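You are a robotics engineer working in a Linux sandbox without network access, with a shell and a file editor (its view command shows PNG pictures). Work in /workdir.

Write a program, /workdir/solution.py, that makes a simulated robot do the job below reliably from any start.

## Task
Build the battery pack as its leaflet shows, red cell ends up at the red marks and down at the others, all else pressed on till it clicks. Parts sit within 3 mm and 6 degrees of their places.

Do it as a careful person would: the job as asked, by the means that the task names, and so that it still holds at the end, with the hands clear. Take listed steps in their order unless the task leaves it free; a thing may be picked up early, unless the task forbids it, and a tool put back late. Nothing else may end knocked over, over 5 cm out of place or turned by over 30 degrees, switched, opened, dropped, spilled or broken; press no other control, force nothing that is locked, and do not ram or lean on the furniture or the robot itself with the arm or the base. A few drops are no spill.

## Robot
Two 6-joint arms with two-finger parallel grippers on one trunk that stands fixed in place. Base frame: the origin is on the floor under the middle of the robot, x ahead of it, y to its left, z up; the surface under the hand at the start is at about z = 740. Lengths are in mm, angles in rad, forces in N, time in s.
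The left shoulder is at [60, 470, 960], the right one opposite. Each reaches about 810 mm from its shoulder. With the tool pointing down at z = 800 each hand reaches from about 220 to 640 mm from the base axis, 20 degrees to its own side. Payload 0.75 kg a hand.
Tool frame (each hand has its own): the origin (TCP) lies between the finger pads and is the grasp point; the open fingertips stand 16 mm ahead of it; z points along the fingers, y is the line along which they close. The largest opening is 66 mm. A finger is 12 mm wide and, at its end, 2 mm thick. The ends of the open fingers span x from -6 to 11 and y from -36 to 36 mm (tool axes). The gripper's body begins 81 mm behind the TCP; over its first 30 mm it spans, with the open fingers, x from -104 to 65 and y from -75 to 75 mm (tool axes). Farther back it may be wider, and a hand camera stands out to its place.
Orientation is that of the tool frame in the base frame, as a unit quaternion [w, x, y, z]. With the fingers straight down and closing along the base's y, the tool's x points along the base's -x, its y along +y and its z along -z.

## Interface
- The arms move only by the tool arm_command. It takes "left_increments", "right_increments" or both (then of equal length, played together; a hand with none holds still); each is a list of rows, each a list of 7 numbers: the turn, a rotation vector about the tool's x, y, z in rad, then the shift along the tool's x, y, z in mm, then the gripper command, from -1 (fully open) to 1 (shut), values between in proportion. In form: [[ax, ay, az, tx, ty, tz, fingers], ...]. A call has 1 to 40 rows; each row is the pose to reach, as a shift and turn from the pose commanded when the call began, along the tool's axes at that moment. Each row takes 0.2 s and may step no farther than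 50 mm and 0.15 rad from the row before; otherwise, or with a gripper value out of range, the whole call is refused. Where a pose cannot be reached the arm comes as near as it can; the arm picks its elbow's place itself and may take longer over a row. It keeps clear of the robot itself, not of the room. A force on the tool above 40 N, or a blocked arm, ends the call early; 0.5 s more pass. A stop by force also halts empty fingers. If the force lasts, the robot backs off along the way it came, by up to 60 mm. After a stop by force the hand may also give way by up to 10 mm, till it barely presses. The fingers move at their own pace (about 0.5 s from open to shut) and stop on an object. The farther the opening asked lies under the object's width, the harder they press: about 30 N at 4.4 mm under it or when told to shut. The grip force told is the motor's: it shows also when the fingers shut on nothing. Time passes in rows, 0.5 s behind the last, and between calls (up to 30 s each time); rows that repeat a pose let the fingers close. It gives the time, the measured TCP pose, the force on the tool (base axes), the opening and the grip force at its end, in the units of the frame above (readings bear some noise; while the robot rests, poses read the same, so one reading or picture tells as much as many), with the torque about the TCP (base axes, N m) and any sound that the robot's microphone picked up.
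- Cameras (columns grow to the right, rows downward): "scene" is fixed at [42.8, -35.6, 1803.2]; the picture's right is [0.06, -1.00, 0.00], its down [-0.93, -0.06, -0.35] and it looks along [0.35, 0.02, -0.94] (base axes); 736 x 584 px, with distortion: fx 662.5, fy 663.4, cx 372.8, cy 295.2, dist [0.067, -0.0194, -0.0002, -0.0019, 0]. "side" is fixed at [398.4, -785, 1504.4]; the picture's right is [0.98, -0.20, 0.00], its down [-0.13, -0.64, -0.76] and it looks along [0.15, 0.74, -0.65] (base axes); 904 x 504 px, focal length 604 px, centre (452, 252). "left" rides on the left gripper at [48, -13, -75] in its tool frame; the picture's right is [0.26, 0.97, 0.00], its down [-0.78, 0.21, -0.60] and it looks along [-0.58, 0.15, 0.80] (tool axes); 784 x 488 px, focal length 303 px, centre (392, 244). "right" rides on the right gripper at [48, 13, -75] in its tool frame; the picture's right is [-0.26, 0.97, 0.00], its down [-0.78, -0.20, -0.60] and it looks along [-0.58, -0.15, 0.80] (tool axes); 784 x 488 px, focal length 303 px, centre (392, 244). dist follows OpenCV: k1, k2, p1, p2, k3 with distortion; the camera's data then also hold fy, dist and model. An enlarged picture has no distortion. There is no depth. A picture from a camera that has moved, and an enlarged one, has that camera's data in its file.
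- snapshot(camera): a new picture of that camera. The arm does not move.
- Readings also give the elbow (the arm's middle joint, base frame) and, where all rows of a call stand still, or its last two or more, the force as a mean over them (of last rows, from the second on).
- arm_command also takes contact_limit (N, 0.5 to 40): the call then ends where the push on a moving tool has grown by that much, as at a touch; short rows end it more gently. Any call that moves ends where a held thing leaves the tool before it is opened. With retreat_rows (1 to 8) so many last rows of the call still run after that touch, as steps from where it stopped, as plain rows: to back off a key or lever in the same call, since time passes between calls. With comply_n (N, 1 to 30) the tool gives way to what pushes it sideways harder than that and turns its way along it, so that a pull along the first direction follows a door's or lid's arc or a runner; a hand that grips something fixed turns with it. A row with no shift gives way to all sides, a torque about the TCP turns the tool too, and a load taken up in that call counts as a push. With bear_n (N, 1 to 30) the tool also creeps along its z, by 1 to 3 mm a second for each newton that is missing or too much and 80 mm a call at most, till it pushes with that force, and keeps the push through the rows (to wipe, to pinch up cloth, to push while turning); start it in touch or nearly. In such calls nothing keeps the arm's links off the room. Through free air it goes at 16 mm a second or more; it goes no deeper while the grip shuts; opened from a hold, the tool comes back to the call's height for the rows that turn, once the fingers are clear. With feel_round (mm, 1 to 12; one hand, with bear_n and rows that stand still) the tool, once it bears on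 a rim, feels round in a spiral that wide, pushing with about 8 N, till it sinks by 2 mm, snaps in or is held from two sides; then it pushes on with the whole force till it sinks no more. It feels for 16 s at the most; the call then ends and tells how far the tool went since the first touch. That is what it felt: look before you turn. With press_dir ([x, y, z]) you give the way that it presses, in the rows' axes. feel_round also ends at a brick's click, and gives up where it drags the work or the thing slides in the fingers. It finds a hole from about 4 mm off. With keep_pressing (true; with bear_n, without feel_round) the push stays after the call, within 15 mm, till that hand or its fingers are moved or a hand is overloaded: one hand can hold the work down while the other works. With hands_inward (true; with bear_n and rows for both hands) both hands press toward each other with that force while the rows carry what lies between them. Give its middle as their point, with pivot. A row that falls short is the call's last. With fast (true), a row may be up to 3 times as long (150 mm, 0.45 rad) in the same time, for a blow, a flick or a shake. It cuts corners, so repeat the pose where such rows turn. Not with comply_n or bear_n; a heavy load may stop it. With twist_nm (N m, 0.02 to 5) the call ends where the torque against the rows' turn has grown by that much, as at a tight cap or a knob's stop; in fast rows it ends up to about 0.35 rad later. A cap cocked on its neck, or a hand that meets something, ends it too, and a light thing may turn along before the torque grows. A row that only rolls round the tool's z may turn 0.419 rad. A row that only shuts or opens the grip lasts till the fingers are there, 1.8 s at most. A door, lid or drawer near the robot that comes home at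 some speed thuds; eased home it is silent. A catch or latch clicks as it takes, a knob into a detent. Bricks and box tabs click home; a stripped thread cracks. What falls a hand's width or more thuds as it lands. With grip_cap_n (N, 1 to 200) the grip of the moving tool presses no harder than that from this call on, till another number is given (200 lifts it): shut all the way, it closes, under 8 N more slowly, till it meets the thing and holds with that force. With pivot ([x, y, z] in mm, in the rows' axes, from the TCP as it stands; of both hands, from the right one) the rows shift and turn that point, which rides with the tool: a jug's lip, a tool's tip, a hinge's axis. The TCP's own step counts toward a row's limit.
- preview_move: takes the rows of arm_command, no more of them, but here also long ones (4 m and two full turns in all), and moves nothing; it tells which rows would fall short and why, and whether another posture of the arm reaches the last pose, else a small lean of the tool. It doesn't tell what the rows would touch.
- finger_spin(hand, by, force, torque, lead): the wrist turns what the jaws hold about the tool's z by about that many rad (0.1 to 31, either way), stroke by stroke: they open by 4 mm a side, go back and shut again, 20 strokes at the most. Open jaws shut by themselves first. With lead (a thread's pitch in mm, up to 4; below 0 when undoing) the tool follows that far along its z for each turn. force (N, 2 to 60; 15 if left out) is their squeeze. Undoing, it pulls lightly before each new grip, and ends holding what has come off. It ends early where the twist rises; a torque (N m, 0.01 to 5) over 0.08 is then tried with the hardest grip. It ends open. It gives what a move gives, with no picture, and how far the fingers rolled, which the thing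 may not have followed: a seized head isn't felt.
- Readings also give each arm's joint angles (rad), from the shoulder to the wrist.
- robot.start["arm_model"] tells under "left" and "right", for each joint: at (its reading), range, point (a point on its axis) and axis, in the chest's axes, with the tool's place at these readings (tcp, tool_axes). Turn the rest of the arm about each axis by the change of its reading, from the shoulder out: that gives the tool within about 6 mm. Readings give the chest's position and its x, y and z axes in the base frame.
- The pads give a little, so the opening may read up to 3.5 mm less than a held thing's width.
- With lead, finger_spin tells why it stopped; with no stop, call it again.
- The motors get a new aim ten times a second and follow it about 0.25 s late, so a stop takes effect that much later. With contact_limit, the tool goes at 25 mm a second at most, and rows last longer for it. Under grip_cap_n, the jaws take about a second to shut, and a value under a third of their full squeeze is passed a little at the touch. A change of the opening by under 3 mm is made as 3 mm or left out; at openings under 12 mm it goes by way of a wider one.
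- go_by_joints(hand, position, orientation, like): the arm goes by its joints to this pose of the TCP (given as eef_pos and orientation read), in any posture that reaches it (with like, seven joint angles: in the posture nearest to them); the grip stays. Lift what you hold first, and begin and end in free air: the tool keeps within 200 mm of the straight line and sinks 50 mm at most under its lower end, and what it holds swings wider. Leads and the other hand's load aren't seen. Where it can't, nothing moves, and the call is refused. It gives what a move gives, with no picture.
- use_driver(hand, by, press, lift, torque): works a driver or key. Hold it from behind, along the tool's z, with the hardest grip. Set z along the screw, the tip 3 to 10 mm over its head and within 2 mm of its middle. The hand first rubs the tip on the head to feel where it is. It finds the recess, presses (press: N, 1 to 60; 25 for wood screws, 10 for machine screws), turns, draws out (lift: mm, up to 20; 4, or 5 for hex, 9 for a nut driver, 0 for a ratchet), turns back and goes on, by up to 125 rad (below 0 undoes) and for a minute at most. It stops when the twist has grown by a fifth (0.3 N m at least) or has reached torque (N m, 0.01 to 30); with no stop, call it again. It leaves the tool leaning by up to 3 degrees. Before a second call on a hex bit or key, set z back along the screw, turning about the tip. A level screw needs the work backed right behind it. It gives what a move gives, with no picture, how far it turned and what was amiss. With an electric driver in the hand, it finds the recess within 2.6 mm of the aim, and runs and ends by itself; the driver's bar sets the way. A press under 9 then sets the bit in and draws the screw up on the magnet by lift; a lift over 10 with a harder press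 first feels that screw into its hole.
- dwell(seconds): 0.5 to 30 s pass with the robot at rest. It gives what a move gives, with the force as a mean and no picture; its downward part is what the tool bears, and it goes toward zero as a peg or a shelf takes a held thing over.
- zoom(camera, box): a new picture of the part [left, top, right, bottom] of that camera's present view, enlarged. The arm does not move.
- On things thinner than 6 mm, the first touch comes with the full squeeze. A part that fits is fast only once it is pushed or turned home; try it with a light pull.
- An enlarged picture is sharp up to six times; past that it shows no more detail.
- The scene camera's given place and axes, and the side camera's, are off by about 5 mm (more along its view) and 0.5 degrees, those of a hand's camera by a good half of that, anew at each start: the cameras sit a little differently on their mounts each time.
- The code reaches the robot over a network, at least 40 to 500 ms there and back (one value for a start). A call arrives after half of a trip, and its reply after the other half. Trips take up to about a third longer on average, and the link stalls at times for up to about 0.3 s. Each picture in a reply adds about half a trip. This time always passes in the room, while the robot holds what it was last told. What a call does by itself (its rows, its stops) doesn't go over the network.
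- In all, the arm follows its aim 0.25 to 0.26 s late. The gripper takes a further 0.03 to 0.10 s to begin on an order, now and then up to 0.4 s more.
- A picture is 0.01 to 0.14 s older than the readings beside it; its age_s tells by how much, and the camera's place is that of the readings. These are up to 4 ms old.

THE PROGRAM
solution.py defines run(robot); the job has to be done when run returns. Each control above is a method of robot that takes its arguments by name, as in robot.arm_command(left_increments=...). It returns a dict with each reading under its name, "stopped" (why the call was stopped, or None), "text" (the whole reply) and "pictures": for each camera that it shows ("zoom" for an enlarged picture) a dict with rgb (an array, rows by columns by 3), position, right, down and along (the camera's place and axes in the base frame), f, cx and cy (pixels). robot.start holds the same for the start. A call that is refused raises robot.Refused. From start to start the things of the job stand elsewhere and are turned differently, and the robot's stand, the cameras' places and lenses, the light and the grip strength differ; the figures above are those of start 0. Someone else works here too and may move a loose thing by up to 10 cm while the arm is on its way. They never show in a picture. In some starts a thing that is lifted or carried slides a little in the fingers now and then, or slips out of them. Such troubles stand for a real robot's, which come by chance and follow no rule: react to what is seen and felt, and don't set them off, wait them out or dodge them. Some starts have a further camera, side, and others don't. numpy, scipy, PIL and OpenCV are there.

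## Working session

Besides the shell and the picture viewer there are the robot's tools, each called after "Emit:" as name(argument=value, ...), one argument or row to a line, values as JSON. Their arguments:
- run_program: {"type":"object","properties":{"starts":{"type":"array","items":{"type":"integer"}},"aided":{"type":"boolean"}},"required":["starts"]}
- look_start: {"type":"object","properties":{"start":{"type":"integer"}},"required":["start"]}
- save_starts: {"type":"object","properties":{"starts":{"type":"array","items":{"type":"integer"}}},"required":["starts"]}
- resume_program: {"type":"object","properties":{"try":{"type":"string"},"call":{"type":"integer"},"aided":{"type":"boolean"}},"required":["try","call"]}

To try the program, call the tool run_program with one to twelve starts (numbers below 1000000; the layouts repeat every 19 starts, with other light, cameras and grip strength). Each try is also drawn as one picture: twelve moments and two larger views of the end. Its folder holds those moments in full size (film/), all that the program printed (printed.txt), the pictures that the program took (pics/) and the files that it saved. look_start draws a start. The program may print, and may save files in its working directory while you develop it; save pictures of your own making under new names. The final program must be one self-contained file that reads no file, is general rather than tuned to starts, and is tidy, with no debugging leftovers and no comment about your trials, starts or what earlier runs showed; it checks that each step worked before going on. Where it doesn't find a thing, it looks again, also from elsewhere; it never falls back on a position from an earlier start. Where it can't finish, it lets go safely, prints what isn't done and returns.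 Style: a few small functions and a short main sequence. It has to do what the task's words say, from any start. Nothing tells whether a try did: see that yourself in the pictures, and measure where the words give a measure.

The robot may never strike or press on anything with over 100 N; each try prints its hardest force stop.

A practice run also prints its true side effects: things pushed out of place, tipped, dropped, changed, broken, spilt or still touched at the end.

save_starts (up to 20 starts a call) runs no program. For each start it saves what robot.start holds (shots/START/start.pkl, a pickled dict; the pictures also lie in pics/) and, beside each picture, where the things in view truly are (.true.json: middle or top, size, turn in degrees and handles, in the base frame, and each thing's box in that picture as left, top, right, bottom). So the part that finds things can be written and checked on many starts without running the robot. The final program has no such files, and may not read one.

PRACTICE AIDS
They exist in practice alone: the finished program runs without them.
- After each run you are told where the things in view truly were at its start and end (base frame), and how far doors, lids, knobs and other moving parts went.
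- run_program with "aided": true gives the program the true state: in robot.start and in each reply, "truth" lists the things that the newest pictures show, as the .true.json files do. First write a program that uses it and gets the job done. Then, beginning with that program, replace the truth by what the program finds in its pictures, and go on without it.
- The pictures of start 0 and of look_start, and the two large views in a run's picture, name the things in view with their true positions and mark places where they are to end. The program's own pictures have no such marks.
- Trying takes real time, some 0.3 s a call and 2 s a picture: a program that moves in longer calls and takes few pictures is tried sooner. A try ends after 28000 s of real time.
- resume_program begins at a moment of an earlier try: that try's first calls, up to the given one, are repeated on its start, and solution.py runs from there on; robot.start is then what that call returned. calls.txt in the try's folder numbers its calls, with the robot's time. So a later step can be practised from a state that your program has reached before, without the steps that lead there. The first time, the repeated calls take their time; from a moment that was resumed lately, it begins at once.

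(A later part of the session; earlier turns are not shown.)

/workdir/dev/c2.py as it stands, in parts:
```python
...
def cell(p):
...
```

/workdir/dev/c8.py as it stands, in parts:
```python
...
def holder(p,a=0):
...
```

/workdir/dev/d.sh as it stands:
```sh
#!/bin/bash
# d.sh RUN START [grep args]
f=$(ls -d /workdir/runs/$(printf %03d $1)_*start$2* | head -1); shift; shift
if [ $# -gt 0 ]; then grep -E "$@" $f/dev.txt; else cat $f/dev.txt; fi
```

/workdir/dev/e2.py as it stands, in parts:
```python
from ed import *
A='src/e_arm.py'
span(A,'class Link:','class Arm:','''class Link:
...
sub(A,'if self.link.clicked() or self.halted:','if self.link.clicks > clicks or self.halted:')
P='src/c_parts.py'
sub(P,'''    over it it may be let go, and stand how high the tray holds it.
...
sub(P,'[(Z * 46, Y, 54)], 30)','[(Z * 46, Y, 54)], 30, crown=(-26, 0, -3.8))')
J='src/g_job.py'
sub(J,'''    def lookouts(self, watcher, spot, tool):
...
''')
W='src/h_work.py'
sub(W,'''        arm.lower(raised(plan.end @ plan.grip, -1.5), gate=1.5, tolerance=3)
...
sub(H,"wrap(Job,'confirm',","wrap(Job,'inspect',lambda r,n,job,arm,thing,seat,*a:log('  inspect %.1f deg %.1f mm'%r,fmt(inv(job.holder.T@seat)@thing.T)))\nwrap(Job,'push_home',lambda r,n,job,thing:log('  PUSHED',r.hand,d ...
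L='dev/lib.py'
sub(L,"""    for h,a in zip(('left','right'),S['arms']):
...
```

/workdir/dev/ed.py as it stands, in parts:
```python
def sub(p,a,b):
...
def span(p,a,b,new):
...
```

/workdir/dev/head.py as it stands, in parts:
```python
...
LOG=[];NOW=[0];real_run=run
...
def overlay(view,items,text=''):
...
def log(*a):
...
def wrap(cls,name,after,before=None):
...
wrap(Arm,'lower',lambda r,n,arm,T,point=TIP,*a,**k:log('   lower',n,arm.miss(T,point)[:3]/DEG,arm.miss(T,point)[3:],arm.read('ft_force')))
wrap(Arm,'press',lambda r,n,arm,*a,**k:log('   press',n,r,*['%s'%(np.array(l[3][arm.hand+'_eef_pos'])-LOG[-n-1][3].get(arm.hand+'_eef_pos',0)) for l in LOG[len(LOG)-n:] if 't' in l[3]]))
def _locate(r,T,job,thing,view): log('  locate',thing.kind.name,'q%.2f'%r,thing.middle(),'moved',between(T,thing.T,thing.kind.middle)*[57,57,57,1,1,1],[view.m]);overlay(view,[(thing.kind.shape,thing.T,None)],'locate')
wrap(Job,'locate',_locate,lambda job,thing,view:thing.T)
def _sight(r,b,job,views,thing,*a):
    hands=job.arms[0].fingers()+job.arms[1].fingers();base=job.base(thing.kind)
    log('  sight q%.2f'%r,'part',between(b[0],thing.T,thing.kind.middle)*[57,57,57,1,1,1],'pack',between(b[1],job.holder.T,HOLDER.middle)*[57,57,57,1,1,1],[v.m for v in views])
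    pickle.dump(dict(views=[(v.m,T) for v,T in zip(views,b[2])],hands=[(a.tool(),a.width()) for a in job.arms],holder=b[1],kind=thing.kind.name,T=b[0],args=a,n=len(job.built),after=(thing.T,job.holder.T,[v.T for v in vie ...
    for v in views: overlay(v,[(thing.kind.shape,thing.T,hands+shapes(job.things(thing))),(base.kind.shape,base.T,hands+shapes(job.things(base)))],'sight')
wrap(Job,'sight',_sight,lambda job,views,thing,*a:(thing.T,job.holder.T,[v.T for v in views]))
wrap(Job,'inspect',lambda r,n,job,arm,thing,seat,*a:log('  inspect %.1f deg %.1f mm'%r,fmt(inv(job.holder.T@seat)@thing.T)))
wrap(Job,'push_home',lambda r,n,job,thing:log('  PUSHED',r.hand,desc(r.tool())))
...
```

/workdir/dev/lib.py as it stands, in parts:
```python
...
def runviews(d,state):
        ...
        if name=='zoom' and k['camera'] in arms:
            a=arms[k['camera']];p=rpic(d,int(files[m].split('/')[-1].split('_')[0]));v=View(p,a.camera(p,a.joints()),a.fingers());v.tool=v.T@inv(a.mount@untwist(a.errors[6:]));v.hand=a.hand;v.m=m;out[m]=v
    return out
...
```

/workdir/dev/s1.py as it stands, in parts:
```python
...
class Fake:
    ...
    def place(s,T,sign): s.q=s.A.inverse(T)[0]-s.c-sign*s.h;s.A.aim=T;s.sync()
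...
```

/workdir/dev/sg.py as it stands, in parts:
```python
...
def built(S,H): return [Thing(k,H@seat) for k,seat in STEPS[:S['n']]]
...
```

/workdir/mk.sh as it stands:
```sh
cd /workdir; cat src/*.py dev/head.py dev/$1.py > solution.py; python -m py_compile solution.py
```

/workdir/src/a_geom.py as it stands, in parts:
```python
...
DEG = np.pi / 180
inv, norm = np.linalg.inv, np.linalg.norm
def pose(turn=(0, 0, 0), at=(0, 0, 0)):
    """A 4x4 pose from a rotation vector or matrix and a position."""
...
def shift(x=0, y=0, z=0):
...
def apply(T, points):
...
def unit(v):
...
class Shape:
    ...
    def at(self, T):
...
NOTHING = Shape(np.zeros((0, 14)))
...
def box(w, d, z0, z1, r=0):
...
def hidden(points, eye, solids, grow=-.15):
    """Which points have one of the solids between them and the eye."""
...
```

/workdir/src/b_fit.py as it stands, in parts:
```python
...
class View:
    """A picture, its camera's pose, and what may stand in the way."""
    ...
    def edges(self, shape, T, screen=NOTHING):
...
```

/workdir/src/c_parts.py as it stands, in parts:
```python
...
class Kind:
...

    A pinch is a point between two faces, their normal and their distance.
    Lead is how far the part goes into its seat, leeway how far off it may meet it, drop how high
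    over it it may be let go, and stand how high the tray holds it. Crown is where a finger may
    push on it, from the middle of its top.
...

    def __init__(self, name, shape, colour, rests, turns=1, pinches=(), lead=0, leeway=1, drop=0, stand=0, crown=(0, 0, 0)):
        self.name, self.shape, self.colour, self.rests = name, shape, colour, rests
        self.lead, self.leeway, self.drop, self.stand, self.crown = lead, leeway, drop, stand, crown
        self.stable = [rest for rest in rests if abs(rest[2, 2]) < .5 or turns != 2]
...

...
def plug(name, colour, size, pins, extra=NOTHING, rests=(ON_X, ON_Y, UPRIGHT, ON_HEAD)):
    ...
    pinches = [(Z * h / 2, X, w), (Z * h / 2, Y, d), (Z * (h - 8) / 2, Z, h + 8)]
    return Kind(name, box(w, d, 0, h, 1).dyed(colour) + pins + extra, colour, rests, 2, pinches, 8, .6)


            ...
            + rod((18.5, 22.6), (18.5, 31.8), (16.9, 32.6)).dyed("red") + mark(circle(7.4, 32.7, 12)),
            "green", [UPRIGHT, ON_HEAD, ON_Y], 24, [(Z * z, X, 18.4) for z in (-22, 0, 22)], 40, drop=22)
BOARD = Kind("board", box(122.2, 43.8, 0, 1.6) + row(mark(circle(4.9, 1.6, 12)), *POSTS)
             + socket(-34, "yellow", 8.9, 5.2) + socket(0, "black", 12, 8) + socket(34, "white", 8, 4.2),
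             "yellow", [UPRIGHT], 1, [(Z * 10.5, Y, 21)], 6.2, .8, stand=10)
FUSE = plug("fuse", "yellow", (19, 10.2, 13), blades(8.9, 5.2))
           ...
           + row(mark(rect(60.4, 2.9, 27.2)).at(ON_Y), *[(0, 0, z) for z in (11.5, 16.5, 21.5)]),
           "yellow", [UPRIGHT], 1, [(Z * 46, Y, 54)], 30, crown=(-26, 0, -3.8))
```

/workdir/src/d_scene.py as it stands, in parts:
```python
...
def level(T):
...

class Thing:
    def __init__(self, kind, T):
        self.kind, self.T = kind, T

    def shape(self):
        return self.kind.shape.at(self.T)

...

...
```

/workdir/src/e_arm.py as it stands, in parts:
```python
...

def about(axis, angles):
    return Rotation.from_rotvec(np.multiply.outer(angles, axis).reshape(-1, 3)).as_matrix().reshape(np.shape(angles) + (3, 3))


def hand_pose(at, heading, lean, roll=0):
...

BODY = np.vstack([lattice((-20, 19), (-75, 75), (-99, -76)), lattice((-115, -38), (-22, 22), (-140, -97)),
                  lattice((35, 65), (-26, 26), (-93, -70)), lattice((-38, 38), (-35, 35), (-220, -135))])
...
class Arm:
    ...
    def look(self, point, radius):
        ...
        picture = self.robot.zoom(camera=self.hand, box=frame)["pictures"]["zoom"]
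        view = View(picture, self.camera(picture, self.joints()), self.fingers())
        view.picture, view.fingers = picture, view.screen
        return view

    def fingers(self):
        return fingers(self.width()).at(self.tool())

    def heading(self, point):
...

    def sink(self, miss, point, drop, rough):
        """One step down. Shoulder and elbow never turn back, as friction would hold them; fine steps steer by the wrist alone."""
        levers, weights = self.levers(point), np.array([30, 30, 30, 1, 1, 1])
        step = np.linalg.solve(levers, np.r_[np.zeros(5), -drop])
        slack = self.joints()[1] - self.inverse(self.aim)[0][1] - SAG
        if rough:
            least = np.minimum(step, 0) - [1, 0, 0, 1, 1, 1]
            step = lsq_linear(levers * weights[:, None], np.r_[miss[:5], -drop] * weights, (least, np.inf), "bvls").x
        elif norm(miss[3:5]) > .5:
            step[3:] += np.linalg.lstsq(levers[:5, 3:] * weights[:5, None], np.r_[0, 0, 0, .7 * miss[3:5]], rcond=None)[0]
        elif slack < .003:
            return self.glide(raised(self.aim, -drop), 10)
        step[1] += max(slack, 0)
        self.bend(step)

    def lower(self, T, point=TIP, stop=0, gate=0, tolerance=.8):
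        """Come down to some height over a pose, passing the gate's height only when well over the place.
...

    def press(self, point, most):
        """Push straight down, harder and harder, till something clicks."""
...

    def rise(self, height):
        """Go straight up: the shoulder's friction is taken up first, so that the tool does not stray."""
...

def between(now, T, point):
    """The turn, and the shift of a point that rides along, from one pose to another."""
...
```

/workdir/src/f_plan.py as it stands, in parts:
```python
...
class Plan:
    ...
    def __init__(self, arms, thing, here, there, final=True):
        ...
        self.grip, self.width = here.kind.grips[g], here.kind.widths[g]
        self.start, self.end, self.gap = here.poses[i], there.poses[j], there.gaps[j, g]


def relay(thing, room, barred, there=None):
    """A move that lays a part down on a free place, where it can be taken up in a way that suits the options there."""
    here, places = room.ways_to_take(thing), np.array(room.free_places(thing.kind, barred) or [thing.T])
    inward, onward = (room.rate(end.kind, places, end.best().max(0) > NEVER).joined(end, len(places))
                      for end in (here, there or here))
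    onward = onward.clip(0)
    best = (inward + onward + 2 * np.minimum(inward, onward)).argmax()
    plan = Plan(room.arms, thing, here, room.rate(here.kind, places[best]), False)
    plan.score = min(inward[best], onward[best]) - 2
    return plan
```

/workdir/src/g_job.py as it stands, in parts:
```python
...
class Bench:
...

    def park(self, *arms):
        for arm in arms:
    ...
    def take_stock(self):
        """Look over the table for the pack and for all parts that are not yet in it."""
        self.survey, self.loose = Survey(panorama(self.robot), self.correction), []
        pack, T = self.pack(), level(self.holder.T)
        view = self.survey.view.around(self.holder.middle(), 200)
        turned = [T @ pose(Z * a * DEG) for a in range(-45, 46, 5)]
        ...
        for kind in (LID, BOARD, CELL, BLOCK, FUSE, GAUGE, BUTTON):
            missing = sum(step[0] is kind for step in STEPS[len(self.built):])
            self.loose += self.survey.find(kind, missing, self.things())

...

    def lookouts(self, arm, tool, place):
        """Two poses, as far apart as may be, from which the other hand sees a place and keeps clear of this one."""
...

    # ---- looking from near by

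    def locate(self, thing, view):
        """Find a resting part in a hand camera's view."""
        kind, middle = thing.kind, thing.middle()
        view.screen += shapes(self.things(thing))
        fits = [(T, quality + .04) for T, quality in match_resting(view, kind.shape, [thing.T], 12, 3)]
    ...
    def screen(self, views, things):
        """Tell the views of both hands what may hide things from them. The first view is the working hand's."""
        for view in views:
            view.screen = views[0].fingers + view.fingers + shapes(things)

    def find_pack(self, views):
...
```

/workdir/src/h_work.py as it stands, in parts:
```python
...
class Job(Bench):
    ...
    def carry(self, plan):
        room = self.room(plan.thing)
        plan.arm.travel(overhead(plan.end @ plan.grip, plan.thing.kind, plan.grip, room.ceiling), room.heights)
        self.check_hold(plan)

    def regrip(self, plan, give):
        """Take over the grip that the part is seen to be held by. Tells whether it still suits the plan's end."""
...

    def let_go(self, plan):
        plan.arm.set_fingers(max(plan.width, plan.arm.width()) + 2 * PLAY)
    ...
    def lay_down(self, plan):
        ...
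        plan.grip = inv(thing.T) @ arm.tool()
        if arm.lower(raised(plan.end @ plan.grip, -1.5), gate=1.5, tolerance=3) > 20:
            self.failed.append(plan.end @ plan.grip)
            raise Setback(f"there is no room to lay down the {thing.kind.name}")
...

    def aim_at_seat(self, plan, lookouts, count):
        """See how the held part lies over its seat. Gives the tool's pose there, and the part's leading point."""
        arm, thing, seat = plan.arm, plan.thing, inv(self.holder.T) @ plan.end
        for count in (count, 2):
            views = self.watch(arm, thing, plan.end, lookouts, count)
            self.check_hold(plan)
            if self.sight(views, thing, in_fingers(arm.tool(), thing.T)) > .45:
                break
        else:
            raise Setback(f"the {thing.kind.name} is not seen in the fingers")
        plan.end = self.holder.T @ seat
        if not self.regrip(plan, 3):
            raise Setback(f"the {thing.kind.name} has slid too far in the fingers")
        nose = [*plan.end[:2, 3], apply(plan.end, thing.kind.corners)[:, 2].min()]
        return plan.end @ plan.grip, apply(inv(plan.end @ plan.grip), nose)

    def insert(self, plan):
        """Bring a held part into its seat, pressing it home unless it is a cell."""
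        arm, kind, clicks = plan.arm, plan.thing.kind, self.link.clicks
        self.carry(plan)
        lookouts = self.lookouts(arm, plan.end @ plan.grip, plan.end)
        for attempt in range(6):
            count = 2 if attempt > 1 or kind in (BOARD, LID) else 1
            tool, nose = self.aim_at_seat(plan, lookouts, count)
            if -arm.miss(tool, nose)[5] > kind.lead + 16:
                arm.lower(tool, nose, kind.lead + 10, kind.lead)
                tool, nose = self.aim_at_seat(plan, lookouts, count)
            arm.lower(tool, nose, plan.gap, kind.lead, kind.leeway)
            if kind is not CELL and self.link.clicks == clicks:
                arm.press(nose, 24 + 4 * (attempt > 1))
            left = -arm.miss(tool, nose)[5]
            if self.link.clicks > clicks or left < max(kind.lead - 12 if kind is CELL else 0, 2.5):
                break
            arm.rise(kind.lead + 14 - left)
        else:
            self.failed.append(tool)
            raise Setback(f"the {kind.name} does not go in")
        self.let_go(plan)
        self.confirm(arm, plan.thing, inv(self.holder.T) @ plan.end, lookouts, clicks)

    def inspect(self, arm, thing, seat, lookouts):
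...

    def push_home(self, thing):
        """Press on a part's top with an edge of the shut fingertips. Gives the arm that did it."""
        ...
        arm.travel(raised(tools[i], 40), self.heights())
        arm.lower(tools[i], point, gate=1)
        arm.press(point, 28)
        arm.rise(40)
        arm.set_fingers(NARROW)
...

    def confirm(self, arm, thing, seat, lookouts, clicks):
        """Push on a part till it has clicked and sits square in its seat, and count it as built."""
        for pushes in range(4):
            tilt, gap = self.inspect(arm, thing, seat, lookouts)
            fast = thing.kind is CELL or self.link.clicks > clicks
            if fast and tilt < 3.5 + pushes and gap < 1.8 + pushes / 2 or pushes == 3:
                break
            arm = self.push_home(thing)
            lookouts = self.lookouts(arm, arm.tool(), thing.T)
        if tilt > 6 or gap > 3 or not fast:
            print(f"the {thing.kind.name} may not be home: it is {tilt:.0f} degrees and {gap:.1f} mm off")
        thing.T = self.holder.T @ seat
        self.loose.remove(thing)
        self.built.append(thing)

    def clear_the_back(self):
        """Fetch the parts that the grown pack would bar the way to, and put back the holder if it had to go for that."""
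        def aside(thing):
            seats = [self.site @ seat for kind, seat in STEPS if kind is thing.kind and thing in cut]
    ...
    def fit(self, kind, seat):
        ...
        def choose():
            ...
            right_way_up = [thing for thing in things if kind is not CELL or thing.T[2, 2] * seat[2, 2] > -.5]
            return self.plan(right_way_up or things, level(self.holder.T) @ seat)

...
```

```bash
cd /workdir/dev
cat > e3.py <<'E'
from ed import *
A='src/e_arm.py'
span(A,'BODY = np.vstack','HAND = ','''HOUSING = [((-20, 19), (-75, 75), (-99, -76)), ((-115, -38), (-22, 22), (-140, -97)),
           ((35, 65), (-26, 26), (-93, -70)), ((-38, 38), (-35, 35), (-220, -110))]
GRIPPER = sum((box(x1 - x0, y1 - y0, *z).at(shift((x0 + x1) / 2)) for (x0, x1), (y0, y1), z in HOUSING), NOTHING)
BODY = np.vstack([lattice(*spans) for spans in HOUSING])
''')
sub(A,'''        view = View(picture, self.camera(picture, self.joints()), self.fingers())
        view.picture, view.fingers = picture, view.screen
        return view

    def fingers(self):
        return fingers(self.width()).at(self.tool())
''','''        view = View(picture, self.camera(picture, self.joints()), fingers(self.width()).at(self.tool()))
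        view.picture, view.fingers, view.gripper = picture, view.screen, GRIPPER.at(self.tool())
        return view
''')
span(A,'    def sink(self','    def lower(','''    def sink(self, miss, point, drop, rough):
        """One step down. Shoulder and elbow never turn back, as friction would hold them; fine steps steer by the wrist alone."""
        levers = self.levers(point)
        step = np.linalg.solve(levers, np.r_[np.zeros(5), -drop])
        slack = self.joints()[1] - self.inverse(self.aim)[0][1] - SAG
        if rough:
            least = np.minimum(step, 0) - [1, 0, 0, 1, 1, 1]
            step = lsq_linear(levers * WEIGHTS[:, None], np.r_[miss[:5], -drop] * WEIGHTS, (least, np.inf), "bvls").x
        elif norm(miss[3:5]) > .5:
            step += steering(levers, .7 * miss[3:5])
        elif slack < .003:
            return self.glide(raised(self.aim, -drop), 10)
        step[1] += max(slack, 0)
        self.bend(step)

''')
span(A,'    def press(self','    def rise(','''    def press(self, T, point, pace):
        """Push straight down toward a pose, harder by pace newtons a step, till something clicks; then ease off.

        The soft arm is braced so that its force is upright while it is held up, and its way while it sinks.
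        """
        lag, clicks = self.inverse(self.aim)[0] - self.joints(), self.link.clicks
        before, steered = self.miss(T, point), np.zeros(2)
        for _ in range(int(45 / pace)):
            miss, levers = self.miss(T, point), self.levers(point)
            if self.link.clicks > clicks or self.halted or self.read("ft_force")[2] > FIRM - pace or miss[5] > 4:
                break
            push = -pace * levers[5] / 1000 / STIFFNESS
            slide = np.linalg.solve(levers, np.eye(6)[5] * (levers[5] @ push))
            sinking = np.clip((miss[5] - before[5]) / pace, 0, 1)
            steer = (steered + .5 * miss[3:5] * (norm(miss[3:5]) > .4)).clip(-3, 3) - steered
            self.bend(push + sinking * (slide - push) + steering(levers, steer))
            before, steered = miss, steered + steer
        self.glide(self.forward(self.joints() + lag), 20)

''')
sub(A,'''def between(now''','''def steering(levers, sideways):
    """The turns of the wrist's joints that shift a point sideways."""
    return np.r_[0, 0, 0, np.linalg.lstsq(levers[:5, 3:] * WEIGHTS[:5, None], np.r_[0, 0, 0, sideways], rcond=None)[0]]


def between(now''')
sub(A,'''held up


def about''','''held up
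FIRM = 34  # the hardest push, in N
WEIGHTS = np.array([30, 30, 30, 1, 1, 1])  # of turns against shifts


def about''')
P='src/c_parts.py'
sub(P,'''    Lead is how far the part goes into its seat, leeway how far off it may meet it, drop how high
    over it it may be let go,''','''    Gates are the heights over its seat where its way narrows, leeway how far off it may meet them,
    drop how high over the seat it may be let go,''')
sub(P,'lead=0, leeway=1','gates=(), leeway=1')
sub(P,'self.lead, self.leeway, self.drop, self.stand, self.crown = lead,','self.gates, self.leeway, self.drop, self.stand, self.crown = gates,')
sub(P,'pinches, 8, .6)','pinches, [8], .6)')
sub(P,'22)], 40, drop','22)], [40], drop')
sub(P,'21)], 6.2, .8','21)], [6.2], .8')
sub(P,'54)], 30, crown','54)], [30, 5.5], .8, crown')
J='src/g_job.py'
span(J,'    def lookouts(','    # ---- looking','''    def lookouts(self, arm, tool, thing, place):
        """Two poses from which the other hand sees a part over its place, and keeps clear of the hand that works there.

        The first adds most to what that hand sees itself, the second to what the first sees.
        """
        watcher, spot, lift = self.other(arm), place[:3, 3] + 25 * Z, thing.kind.gates[0] + 4
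        poses = np.array([facing(spot, watcher.heading(spot) + watcher.side * a * DEG, lean * DEG, 0, distance)
                          for a, lean, distance in itertools.product(range(30, -61, -15), (35, 48), (150, 190, 240))])
        busy = cKDTree(np.vstack([apply(raised(tool, height), HAND) for height in (0, 40, 80)]))
        apart = np.array([busy.query(apply(T, HAND))[0].min() for T in poses])
        good = (watcher.ease(poses) > 0) & (clearance(poses, HAND, grown(self.heights(), 8)) > 15)
        poses = poses[good & (apart >= min(45, apart[good].max(initial=0)))]
        if not len(poses):
            raise Setback("there is no place to watch from")
        points = apply(raised(place, lift), thing.kind.shape.edges[::9, :3])
        points = points[points[:, 2] < points[:, 2].min() + 22]
        screen = (GRIPPER + fingers(arm.width())).at(raised(tool, lift)) + shapes(self.built)
        eyes = (poses @ watcher.mount)[:, :3, 3]
        merits = np.array([2 * np.mean(~hidden(points, eye, screen.solids)) for eye in eyes]) - norm(eyes - spot, axis=1) / 200
        first = (merits + norm(np.cross(unit(eyes - spot), unit((tool @ arm.mount)[:3, 3] - spot)), axis=1)).argmax()
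        second = (merits + 1.5 * norm(np.cross(unit(eyes - spot), unit(eyes[first] - spot)), axis=1)).argmax()
        return [poses[first], poses[second]]

''')
sub(J,'''        for view in views:
            view.screen = views[0].fingers + view.fingers + shapes(things)
''','''        views[0].screen = views[0].fingers + shapes(things)
        for view in views[1:]:
            view.screen = views[0].screen + views[0].gripper + view.fingers
''')
sub(J,'''        self.survey, self.loose = Survey(panorama(self.robot), self.correction), []
        pack, T = self.pack(), level(self.holder.T)
''','''        self.survey = Survey(panorama(self.robot), self.correction)
        self.loose = [thing for thing in self.loose if thing.perched]
        self.level_pack()
        pack, T = self.pack(), self.holder.T
''')
sub(J,'''            missing = sum(step[0] is kind for step in STEPS[len(self.built):])
''','''            missing = sum(step[0] is kind for step in STEPS) - sum(thing.kind is kind for thing in self.things())
''')
sub(J,'''    def park(self''','''    def level_pack(self):
        self.move_pack(level(self.holder.T) @ inv(self.holder.T))

    def park(self''')
sub('src/d_scene.py','''class Thing:
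    def __init__(self, kind, T):
        self.kind, self.T = kind, T
''','''class Thing:
    """A part and its pose. It is perched when it was last seen loose on the pack."""

    def __init__(self, kind, T):
        self.kind, self.T, self.perched = kind, T, False
''')
sub(J,'''        kind, middle = thing.kind, thing.middle()
        view.screen +=''','''        kind, middle, thing.perched = thing.kind, thing.middle(), False
        view.screen +=''')
W='src/h_work.py'
span(W,'    def regrip(','    def let_go','''    def regrip(self, plan):
        """Check that a part can still reach its seat as it now lies in the fingers, and turn it where that is easier."""
        kind = plan.thing.kind
        options = self.room(plan.thing).rate(kind.held_by([plan.grip], [plan.width], [0]), plan.end, slack=kind.drop + 3)
        scores = options.scores[self.arms.index(plan.arm), :, 0]
        if scores.max() == NEVER:
            raise Setback(f"the {kind.name} has slid too far in the fingers")
        best = 0 if scores[0] > scores.max() - 1 else scores.argmax()
        plan.end, plan.gap = options.poses[best], options.gaps[best, 0]
        return best > 0

''')
span(W,'    def aim_at_seat(','    def push_home','''    def aim_at_seat(self, plan, lookouts, count):
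        """See how the held part lies over its seat, and correct the plan by that."""
        arm, thing, seat = plan.arm, plan.thing, inv(self.holder.T) @ plan.end
        for count in (count, 2):
            views = self.watch(arm, thing, plan.end, lookouts, count)
            self.check_hold(plan)
            if self.sight(views, thing, in_fingers(arm.tool(), thing.T)) > .45:
                plan.end, plan.grip = self.holder.T @ seat, inv(thing.T) @ arm.tool()
                arm.load = thing.kind.shape.at(inv(plan.grip))
                return
        raise Setback(f"the {thing.kind.name} is not seen in the fingers")

    def descend(self, plan, lookouts, count):
        """Bring a held part down through the narrow places on its way, as far as it goes without force."""
        arm, kind = plan.arm, plan.thing.kind
        self.aim_at_seat(plan, lookouts, count)
        if self.regrip(plan):
            self.park(self.other(arm))
            self.carry(plan)
            lookouts[:] = self.lookouts(arm, plan.tool(), plan.thing, plan.end)
            self.aim_at_seat(plan, lookouts, count)
        for gate in kind.gates:
            if plan.height() > gate + 16:
                if arm.lower(plan.tool(), plan.nose(), gate + 10, gate) > gate + 16:
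                    return
                self.aim_at_seat(plan, lookouts, count)
            arm.lower(plan.tool(), plan.nose(), plan.gap if kind.drop else gate - 1, gate, kind.leeway)

    def insert(self, plan):
        """Bring a held part into its seat, pressing it home unless it is a cell."""
        arm, thing, kind, clicks = plan.arm, plan.thing, plan.thing.kind, self.link.clicks
        self.carry(plan)
        lookouts, lead = self.lookouts(arm, plan.tool(), thing, plan.end), kind.gates[-1]
        for attempt in range(6):
            self.descend(plan, lookouts, 2 if attempt > 1 or kind in (BOARD, LID) else 1)
            if kind is not CELL and self.link.clicks == clicks:
                self.aim_at_seat(plan, lookouts, 1)
                if plan.height() < lead + 2 and norm(arm.miss(plan.tool(), plan.nose())[3:5]) < 2.5:
                    arm.press(plan.tool(), TIP, 1 if kind is FUSE else 2.5)
            if self.link.clicks > clicks or plan.height() < (lead - 12 if kind is CELL else 2):
                break
            arm.rise(max(lead + 14 - plan.height(), 12))
        else:
            self.failed.append(plan.tool())
            raise Setback(f"the {kind.name} does not go in")
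        self.let_go(plan)
        self.confirm(arm, thing, inv(self.holder.T) @ plan.end, lookouts, clicks)

    def inspect(self, arm, thing, seat, lookouts):
        """See whether a part that was let go sits in its seat, from a second place if it does not seem to."""
        for count in (1, 2):
            thing.T = place = self.holder.T @ seat
            thing.perched = self.sight(self.watch(arm, thing, place, lookouts, count), thing, in_seat(place)) > .4
            off = between(self.holder.T @ seat, thing.T, thing.kind.middle)
            if thing.perched and norm(off[:2]) < 5 * DEG and norm(off[3:]) < 2.5:
                return True
            arm.travel(aimed(raised(arm.tool(), 40), place[:3, 3]), self.heights())
        if not thing.perched or norm(off[:2]) > 15 * DEG or norm(off[3:5]) > 4:
            raise Setback(f"the {thing.kind.name} is not in its place")
        return False

''')
sub(W,'''        arm.lower(tools[i], point, gate=1)
        arm.press(point, 28)
''','''        arm.lower(tools[i], point, 1, 1)
        arm.press(raised(tools[i], -8), point, 2.5)
''')
span(W,'    def confirm(','    def clear_the_back','''    def confirm(self, arm, thing, seat, lookouts, clicks):
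        """Push on a part till it has clicked, or a cell till it is down, and count it as built."""
        for pushes in range(3):
            seated = self.inspect(arm, thing, seat, lookouts)
            if self.link.clicks > clicks or seated and (thing.kind is CELL or pushes == 2):
                break
            if pushes == 2:
                raise Setback(f"the {thing.kind.name} does not go home")
            arm = self.push_home(thing)
            lookouts = self.lookouts(arm, raised(arm.tool(), -40), thing, thing.T)
        if not seated:
            print(f"the {thing.kind.name} has clicked, but does not seem to sit square")
        thing.T = self.holder.T @ seat
        self.loose.remove(thing)
        self.built.append(thing)
        self.level_pack()

''')
sub(W,'level(self.holder.T) @ seat)','self.holder.T @ seat)')
sub(W,'overhead(plan.end @ plan.grip, plan.thing.kind','overhead(plan.tool(), plan.thing.kind')
sub(W,'raised(plan.end @ plan.grip, -1.5)','raised(plan.tool(), -1.5)')
sub(W,'self.failed.append(plan.end @ plan.grip)','self.failed.append(plan.tool())')
sub('src/f_plan.py','''there.gaps[j, g]

''','''there.gaps[j, g]

    def tool(self):
        """The tool's pose at the end."""
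        return self.end @ self.grip

    def nose(self):
        """The part's leading point, in the tool frame."""
        return apply(inv(self.tool()), [*self.end[:2, 3], apply(self.end, self.thing.kind.corners)[:, 2].min()])

    def height(self):
        """How high the part now is over its end."""
        return -self.arm.miss(self.tool(), self.nose())[5]

''')
H='dev/head.py'
sub(H,"hands=job.arms[0].fingers()+job.arms[1].fingers();base","base")
sub(H,"    for v in views: overlay(v,[(thing.kind.shape,thing.T,hands+shapes(job.things(thing))),(base.kind.shape,base.T,hands+shapes(job.things(base)))],'sight')","    for v in views: overlay(v,[(thing.kind.shape,thing.T,v.screen+base.shape()),(base.kind.shape,base.T,v.screen+thing.shape())],'sight')")
sub(H,"log('  inspect %.1f deg %.1f mm'%r,","log('  inspect',r,")
span(H,"wrap(Arm,'press'","def _locate","""def _press(r,n,arm,T,point,pace):
    ls=[l[3] for l in LOG[len(LOG)-n:] if 't' in l[3]];p=np.array(ls[-1][arm.hand+'_eef_pos'])
    log('   press',n,'F',max(l[arm.hand+'_ft_force'][2] for l in ls),'miss',arm.miss(T,point)[:3]/DEG,arm.miss(T,point)[3:])
    open('sink.txt','a').write('%s press '%LOG[-1][0]+' '.join('%s%.0f'%(np.array(l[arm.hand+'_eef_pos'])-p,l[arm.hand+'_ft_force'][2]) for l in ls)+'\\n')
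wrap(Arm,'press',_press)
""")
sub('dev/lib.py',"v=View(p,a.camera(p,a.joints()),a.fingers());","v=View(p,a.camera(p,a.joints()),fingers(a.width()).at(a.tool()));v.fingers=v.screen;v.gripper=GRIPPER.at(a.tool());")
E
python e3.py; cd ..; grep -n "lead" src/*.py; bash mk.sh x0; cat dev/p7.py
```

```text
src/f_plan.py:121:        """The part's leading point, in the tool frame."""
src/h_work.py:134:        lookouts, lead = self.lookouts(arm, plan.tool(), thing, plan.end), kind.gates[-1]
src/h_work.py:139:                if plan.height() < lead + 2 and norm(arm.miss(plan.tool(), plan.nose())[3:5]) < 2.5:
src/h_work.py:141:            if self.link.clicks > clicks or plan.height() < (lead - 12 if kind is CELL else 2):
src/h_work.py:143:            arm.rise(max(lead + 14 - plan.height(), 12))
from p1 import *
import io,contextlib
class Sim(Job):
    line=''
    def take(s,choose):
        p=choose()
        if p.score==NEVER: raise Setback('never '+p.thing.kind.name)
        return p
    def lay_down(s,p): s.line+=' %s%s%.1f(%d,%d)'%(p.thing.kind.name[:2],p.arm.hand[0].upper(),p.score,*p.end[:2,3]);p.thing.T=p.end
    def insert(s,p):
        L=s.lookouts(s.other(p.arm),p.end[:3,3],p.end@p.grip);h=[np.degrees(np.arctan2(T[1,2],T[0,2])) for T in L]
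        if p.score<2.5: s.line+=' %s%s%.1f'%(p.thing.kind.name[:2],p.arm.hand[0].upper(),p.score)+('[%d,%d]'%tuple(h) if abs(h[0]-h[1])<30 else '')
        p.thing.T=p.end;s.loose.remove(p.thing);s.built.append(p.thing)
for s in map(int,sys.argv[1:]):
    job=world(s);job.__class__=Sim;job.site=job.holder.T;job.failed=[];t0=time.time()
    try:
        job.clear_the_back();job.line+=' |'
        for kind,seat in STEPS: job.fit(kind,seat)
    except Setback as e: job.line+=' FAIL %s'%e
    print('%d:'%(s%19),job.line,'(%.0fs)'%(time.time()-t0),flush=True)
```

```bash
cd /workdir && ls && wc -l src/*.py && ls dev && cat mk.sh d.sh
```

```text
__pycache__
dev
mk.sh
pics
runs
shots
solution.py
src
start0
v
  156 src/a_geom.py
  183 src/b_fit.py
  107 src/c_parts.py
  196 src/d_scene.py
  354 src/e_arm.py
  138 src/f_plan.py
  207 src/g_job.py
  279 src/h_work.py
 1620 total
an6.pkl
an6.py
an6.txt
an6b.py
an6c.py
b1.py
b2.py
c1.py
c2.py
c3.py
c4.py
c5.py
c6.py
c7.py
c8.py
c9.py
d.sh
e1.py
e2.py
e3.py
ed.py
g.py
g2.py
head.py
k1.py
k2.py
kin.py
lib.py
m.py
mont.py
o.py
o1
o2
opt.py
opt2.py
opt3.py
p1.py
p2.py
p3.py
p4.py
p5.py
p6.py
p7.py
p8.py
par.py
pl.py
q1.py
q2.py
q3.py
q4.py
q5.py
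q6.py
r1.py
r2.py
r3.py
r4.py
r5.py
r6.py
r7.py
r8.py
r9.py
s1.py
sg.py
sh56.pkl
src_ctx5a
st.pkl
sv.py
t1.py
t2.py
t3.py
t3.sh
t4.py
t5.py
things19.pkl
things20.pkl
things21.pkl
things22.pkl
things23.pkl
things24.pkl
things25.pkl
things26.pkl
things27.pkl
things28.pkl
things29.pkl
things30.pkl
things31.pkl
things32.pkl
things33.pkl
things34.pkl
things35.pkl
things36.pkl
things37.pkl
tr.py
x0.py
x1.py
x10.py
x11.py
x12.py
x13.py
x14.py
x15.py
x16.py
x17.py
x18.py
x2.py
x3.py
x4.py
x5.py
x6.py
x7.py
x8.py
x9.py
cd /workdir; cat src/*.py dev/head.py dev/$1.py > solution.py; python -m py_compile solution.pycat: d.sh: No such file or directory
```

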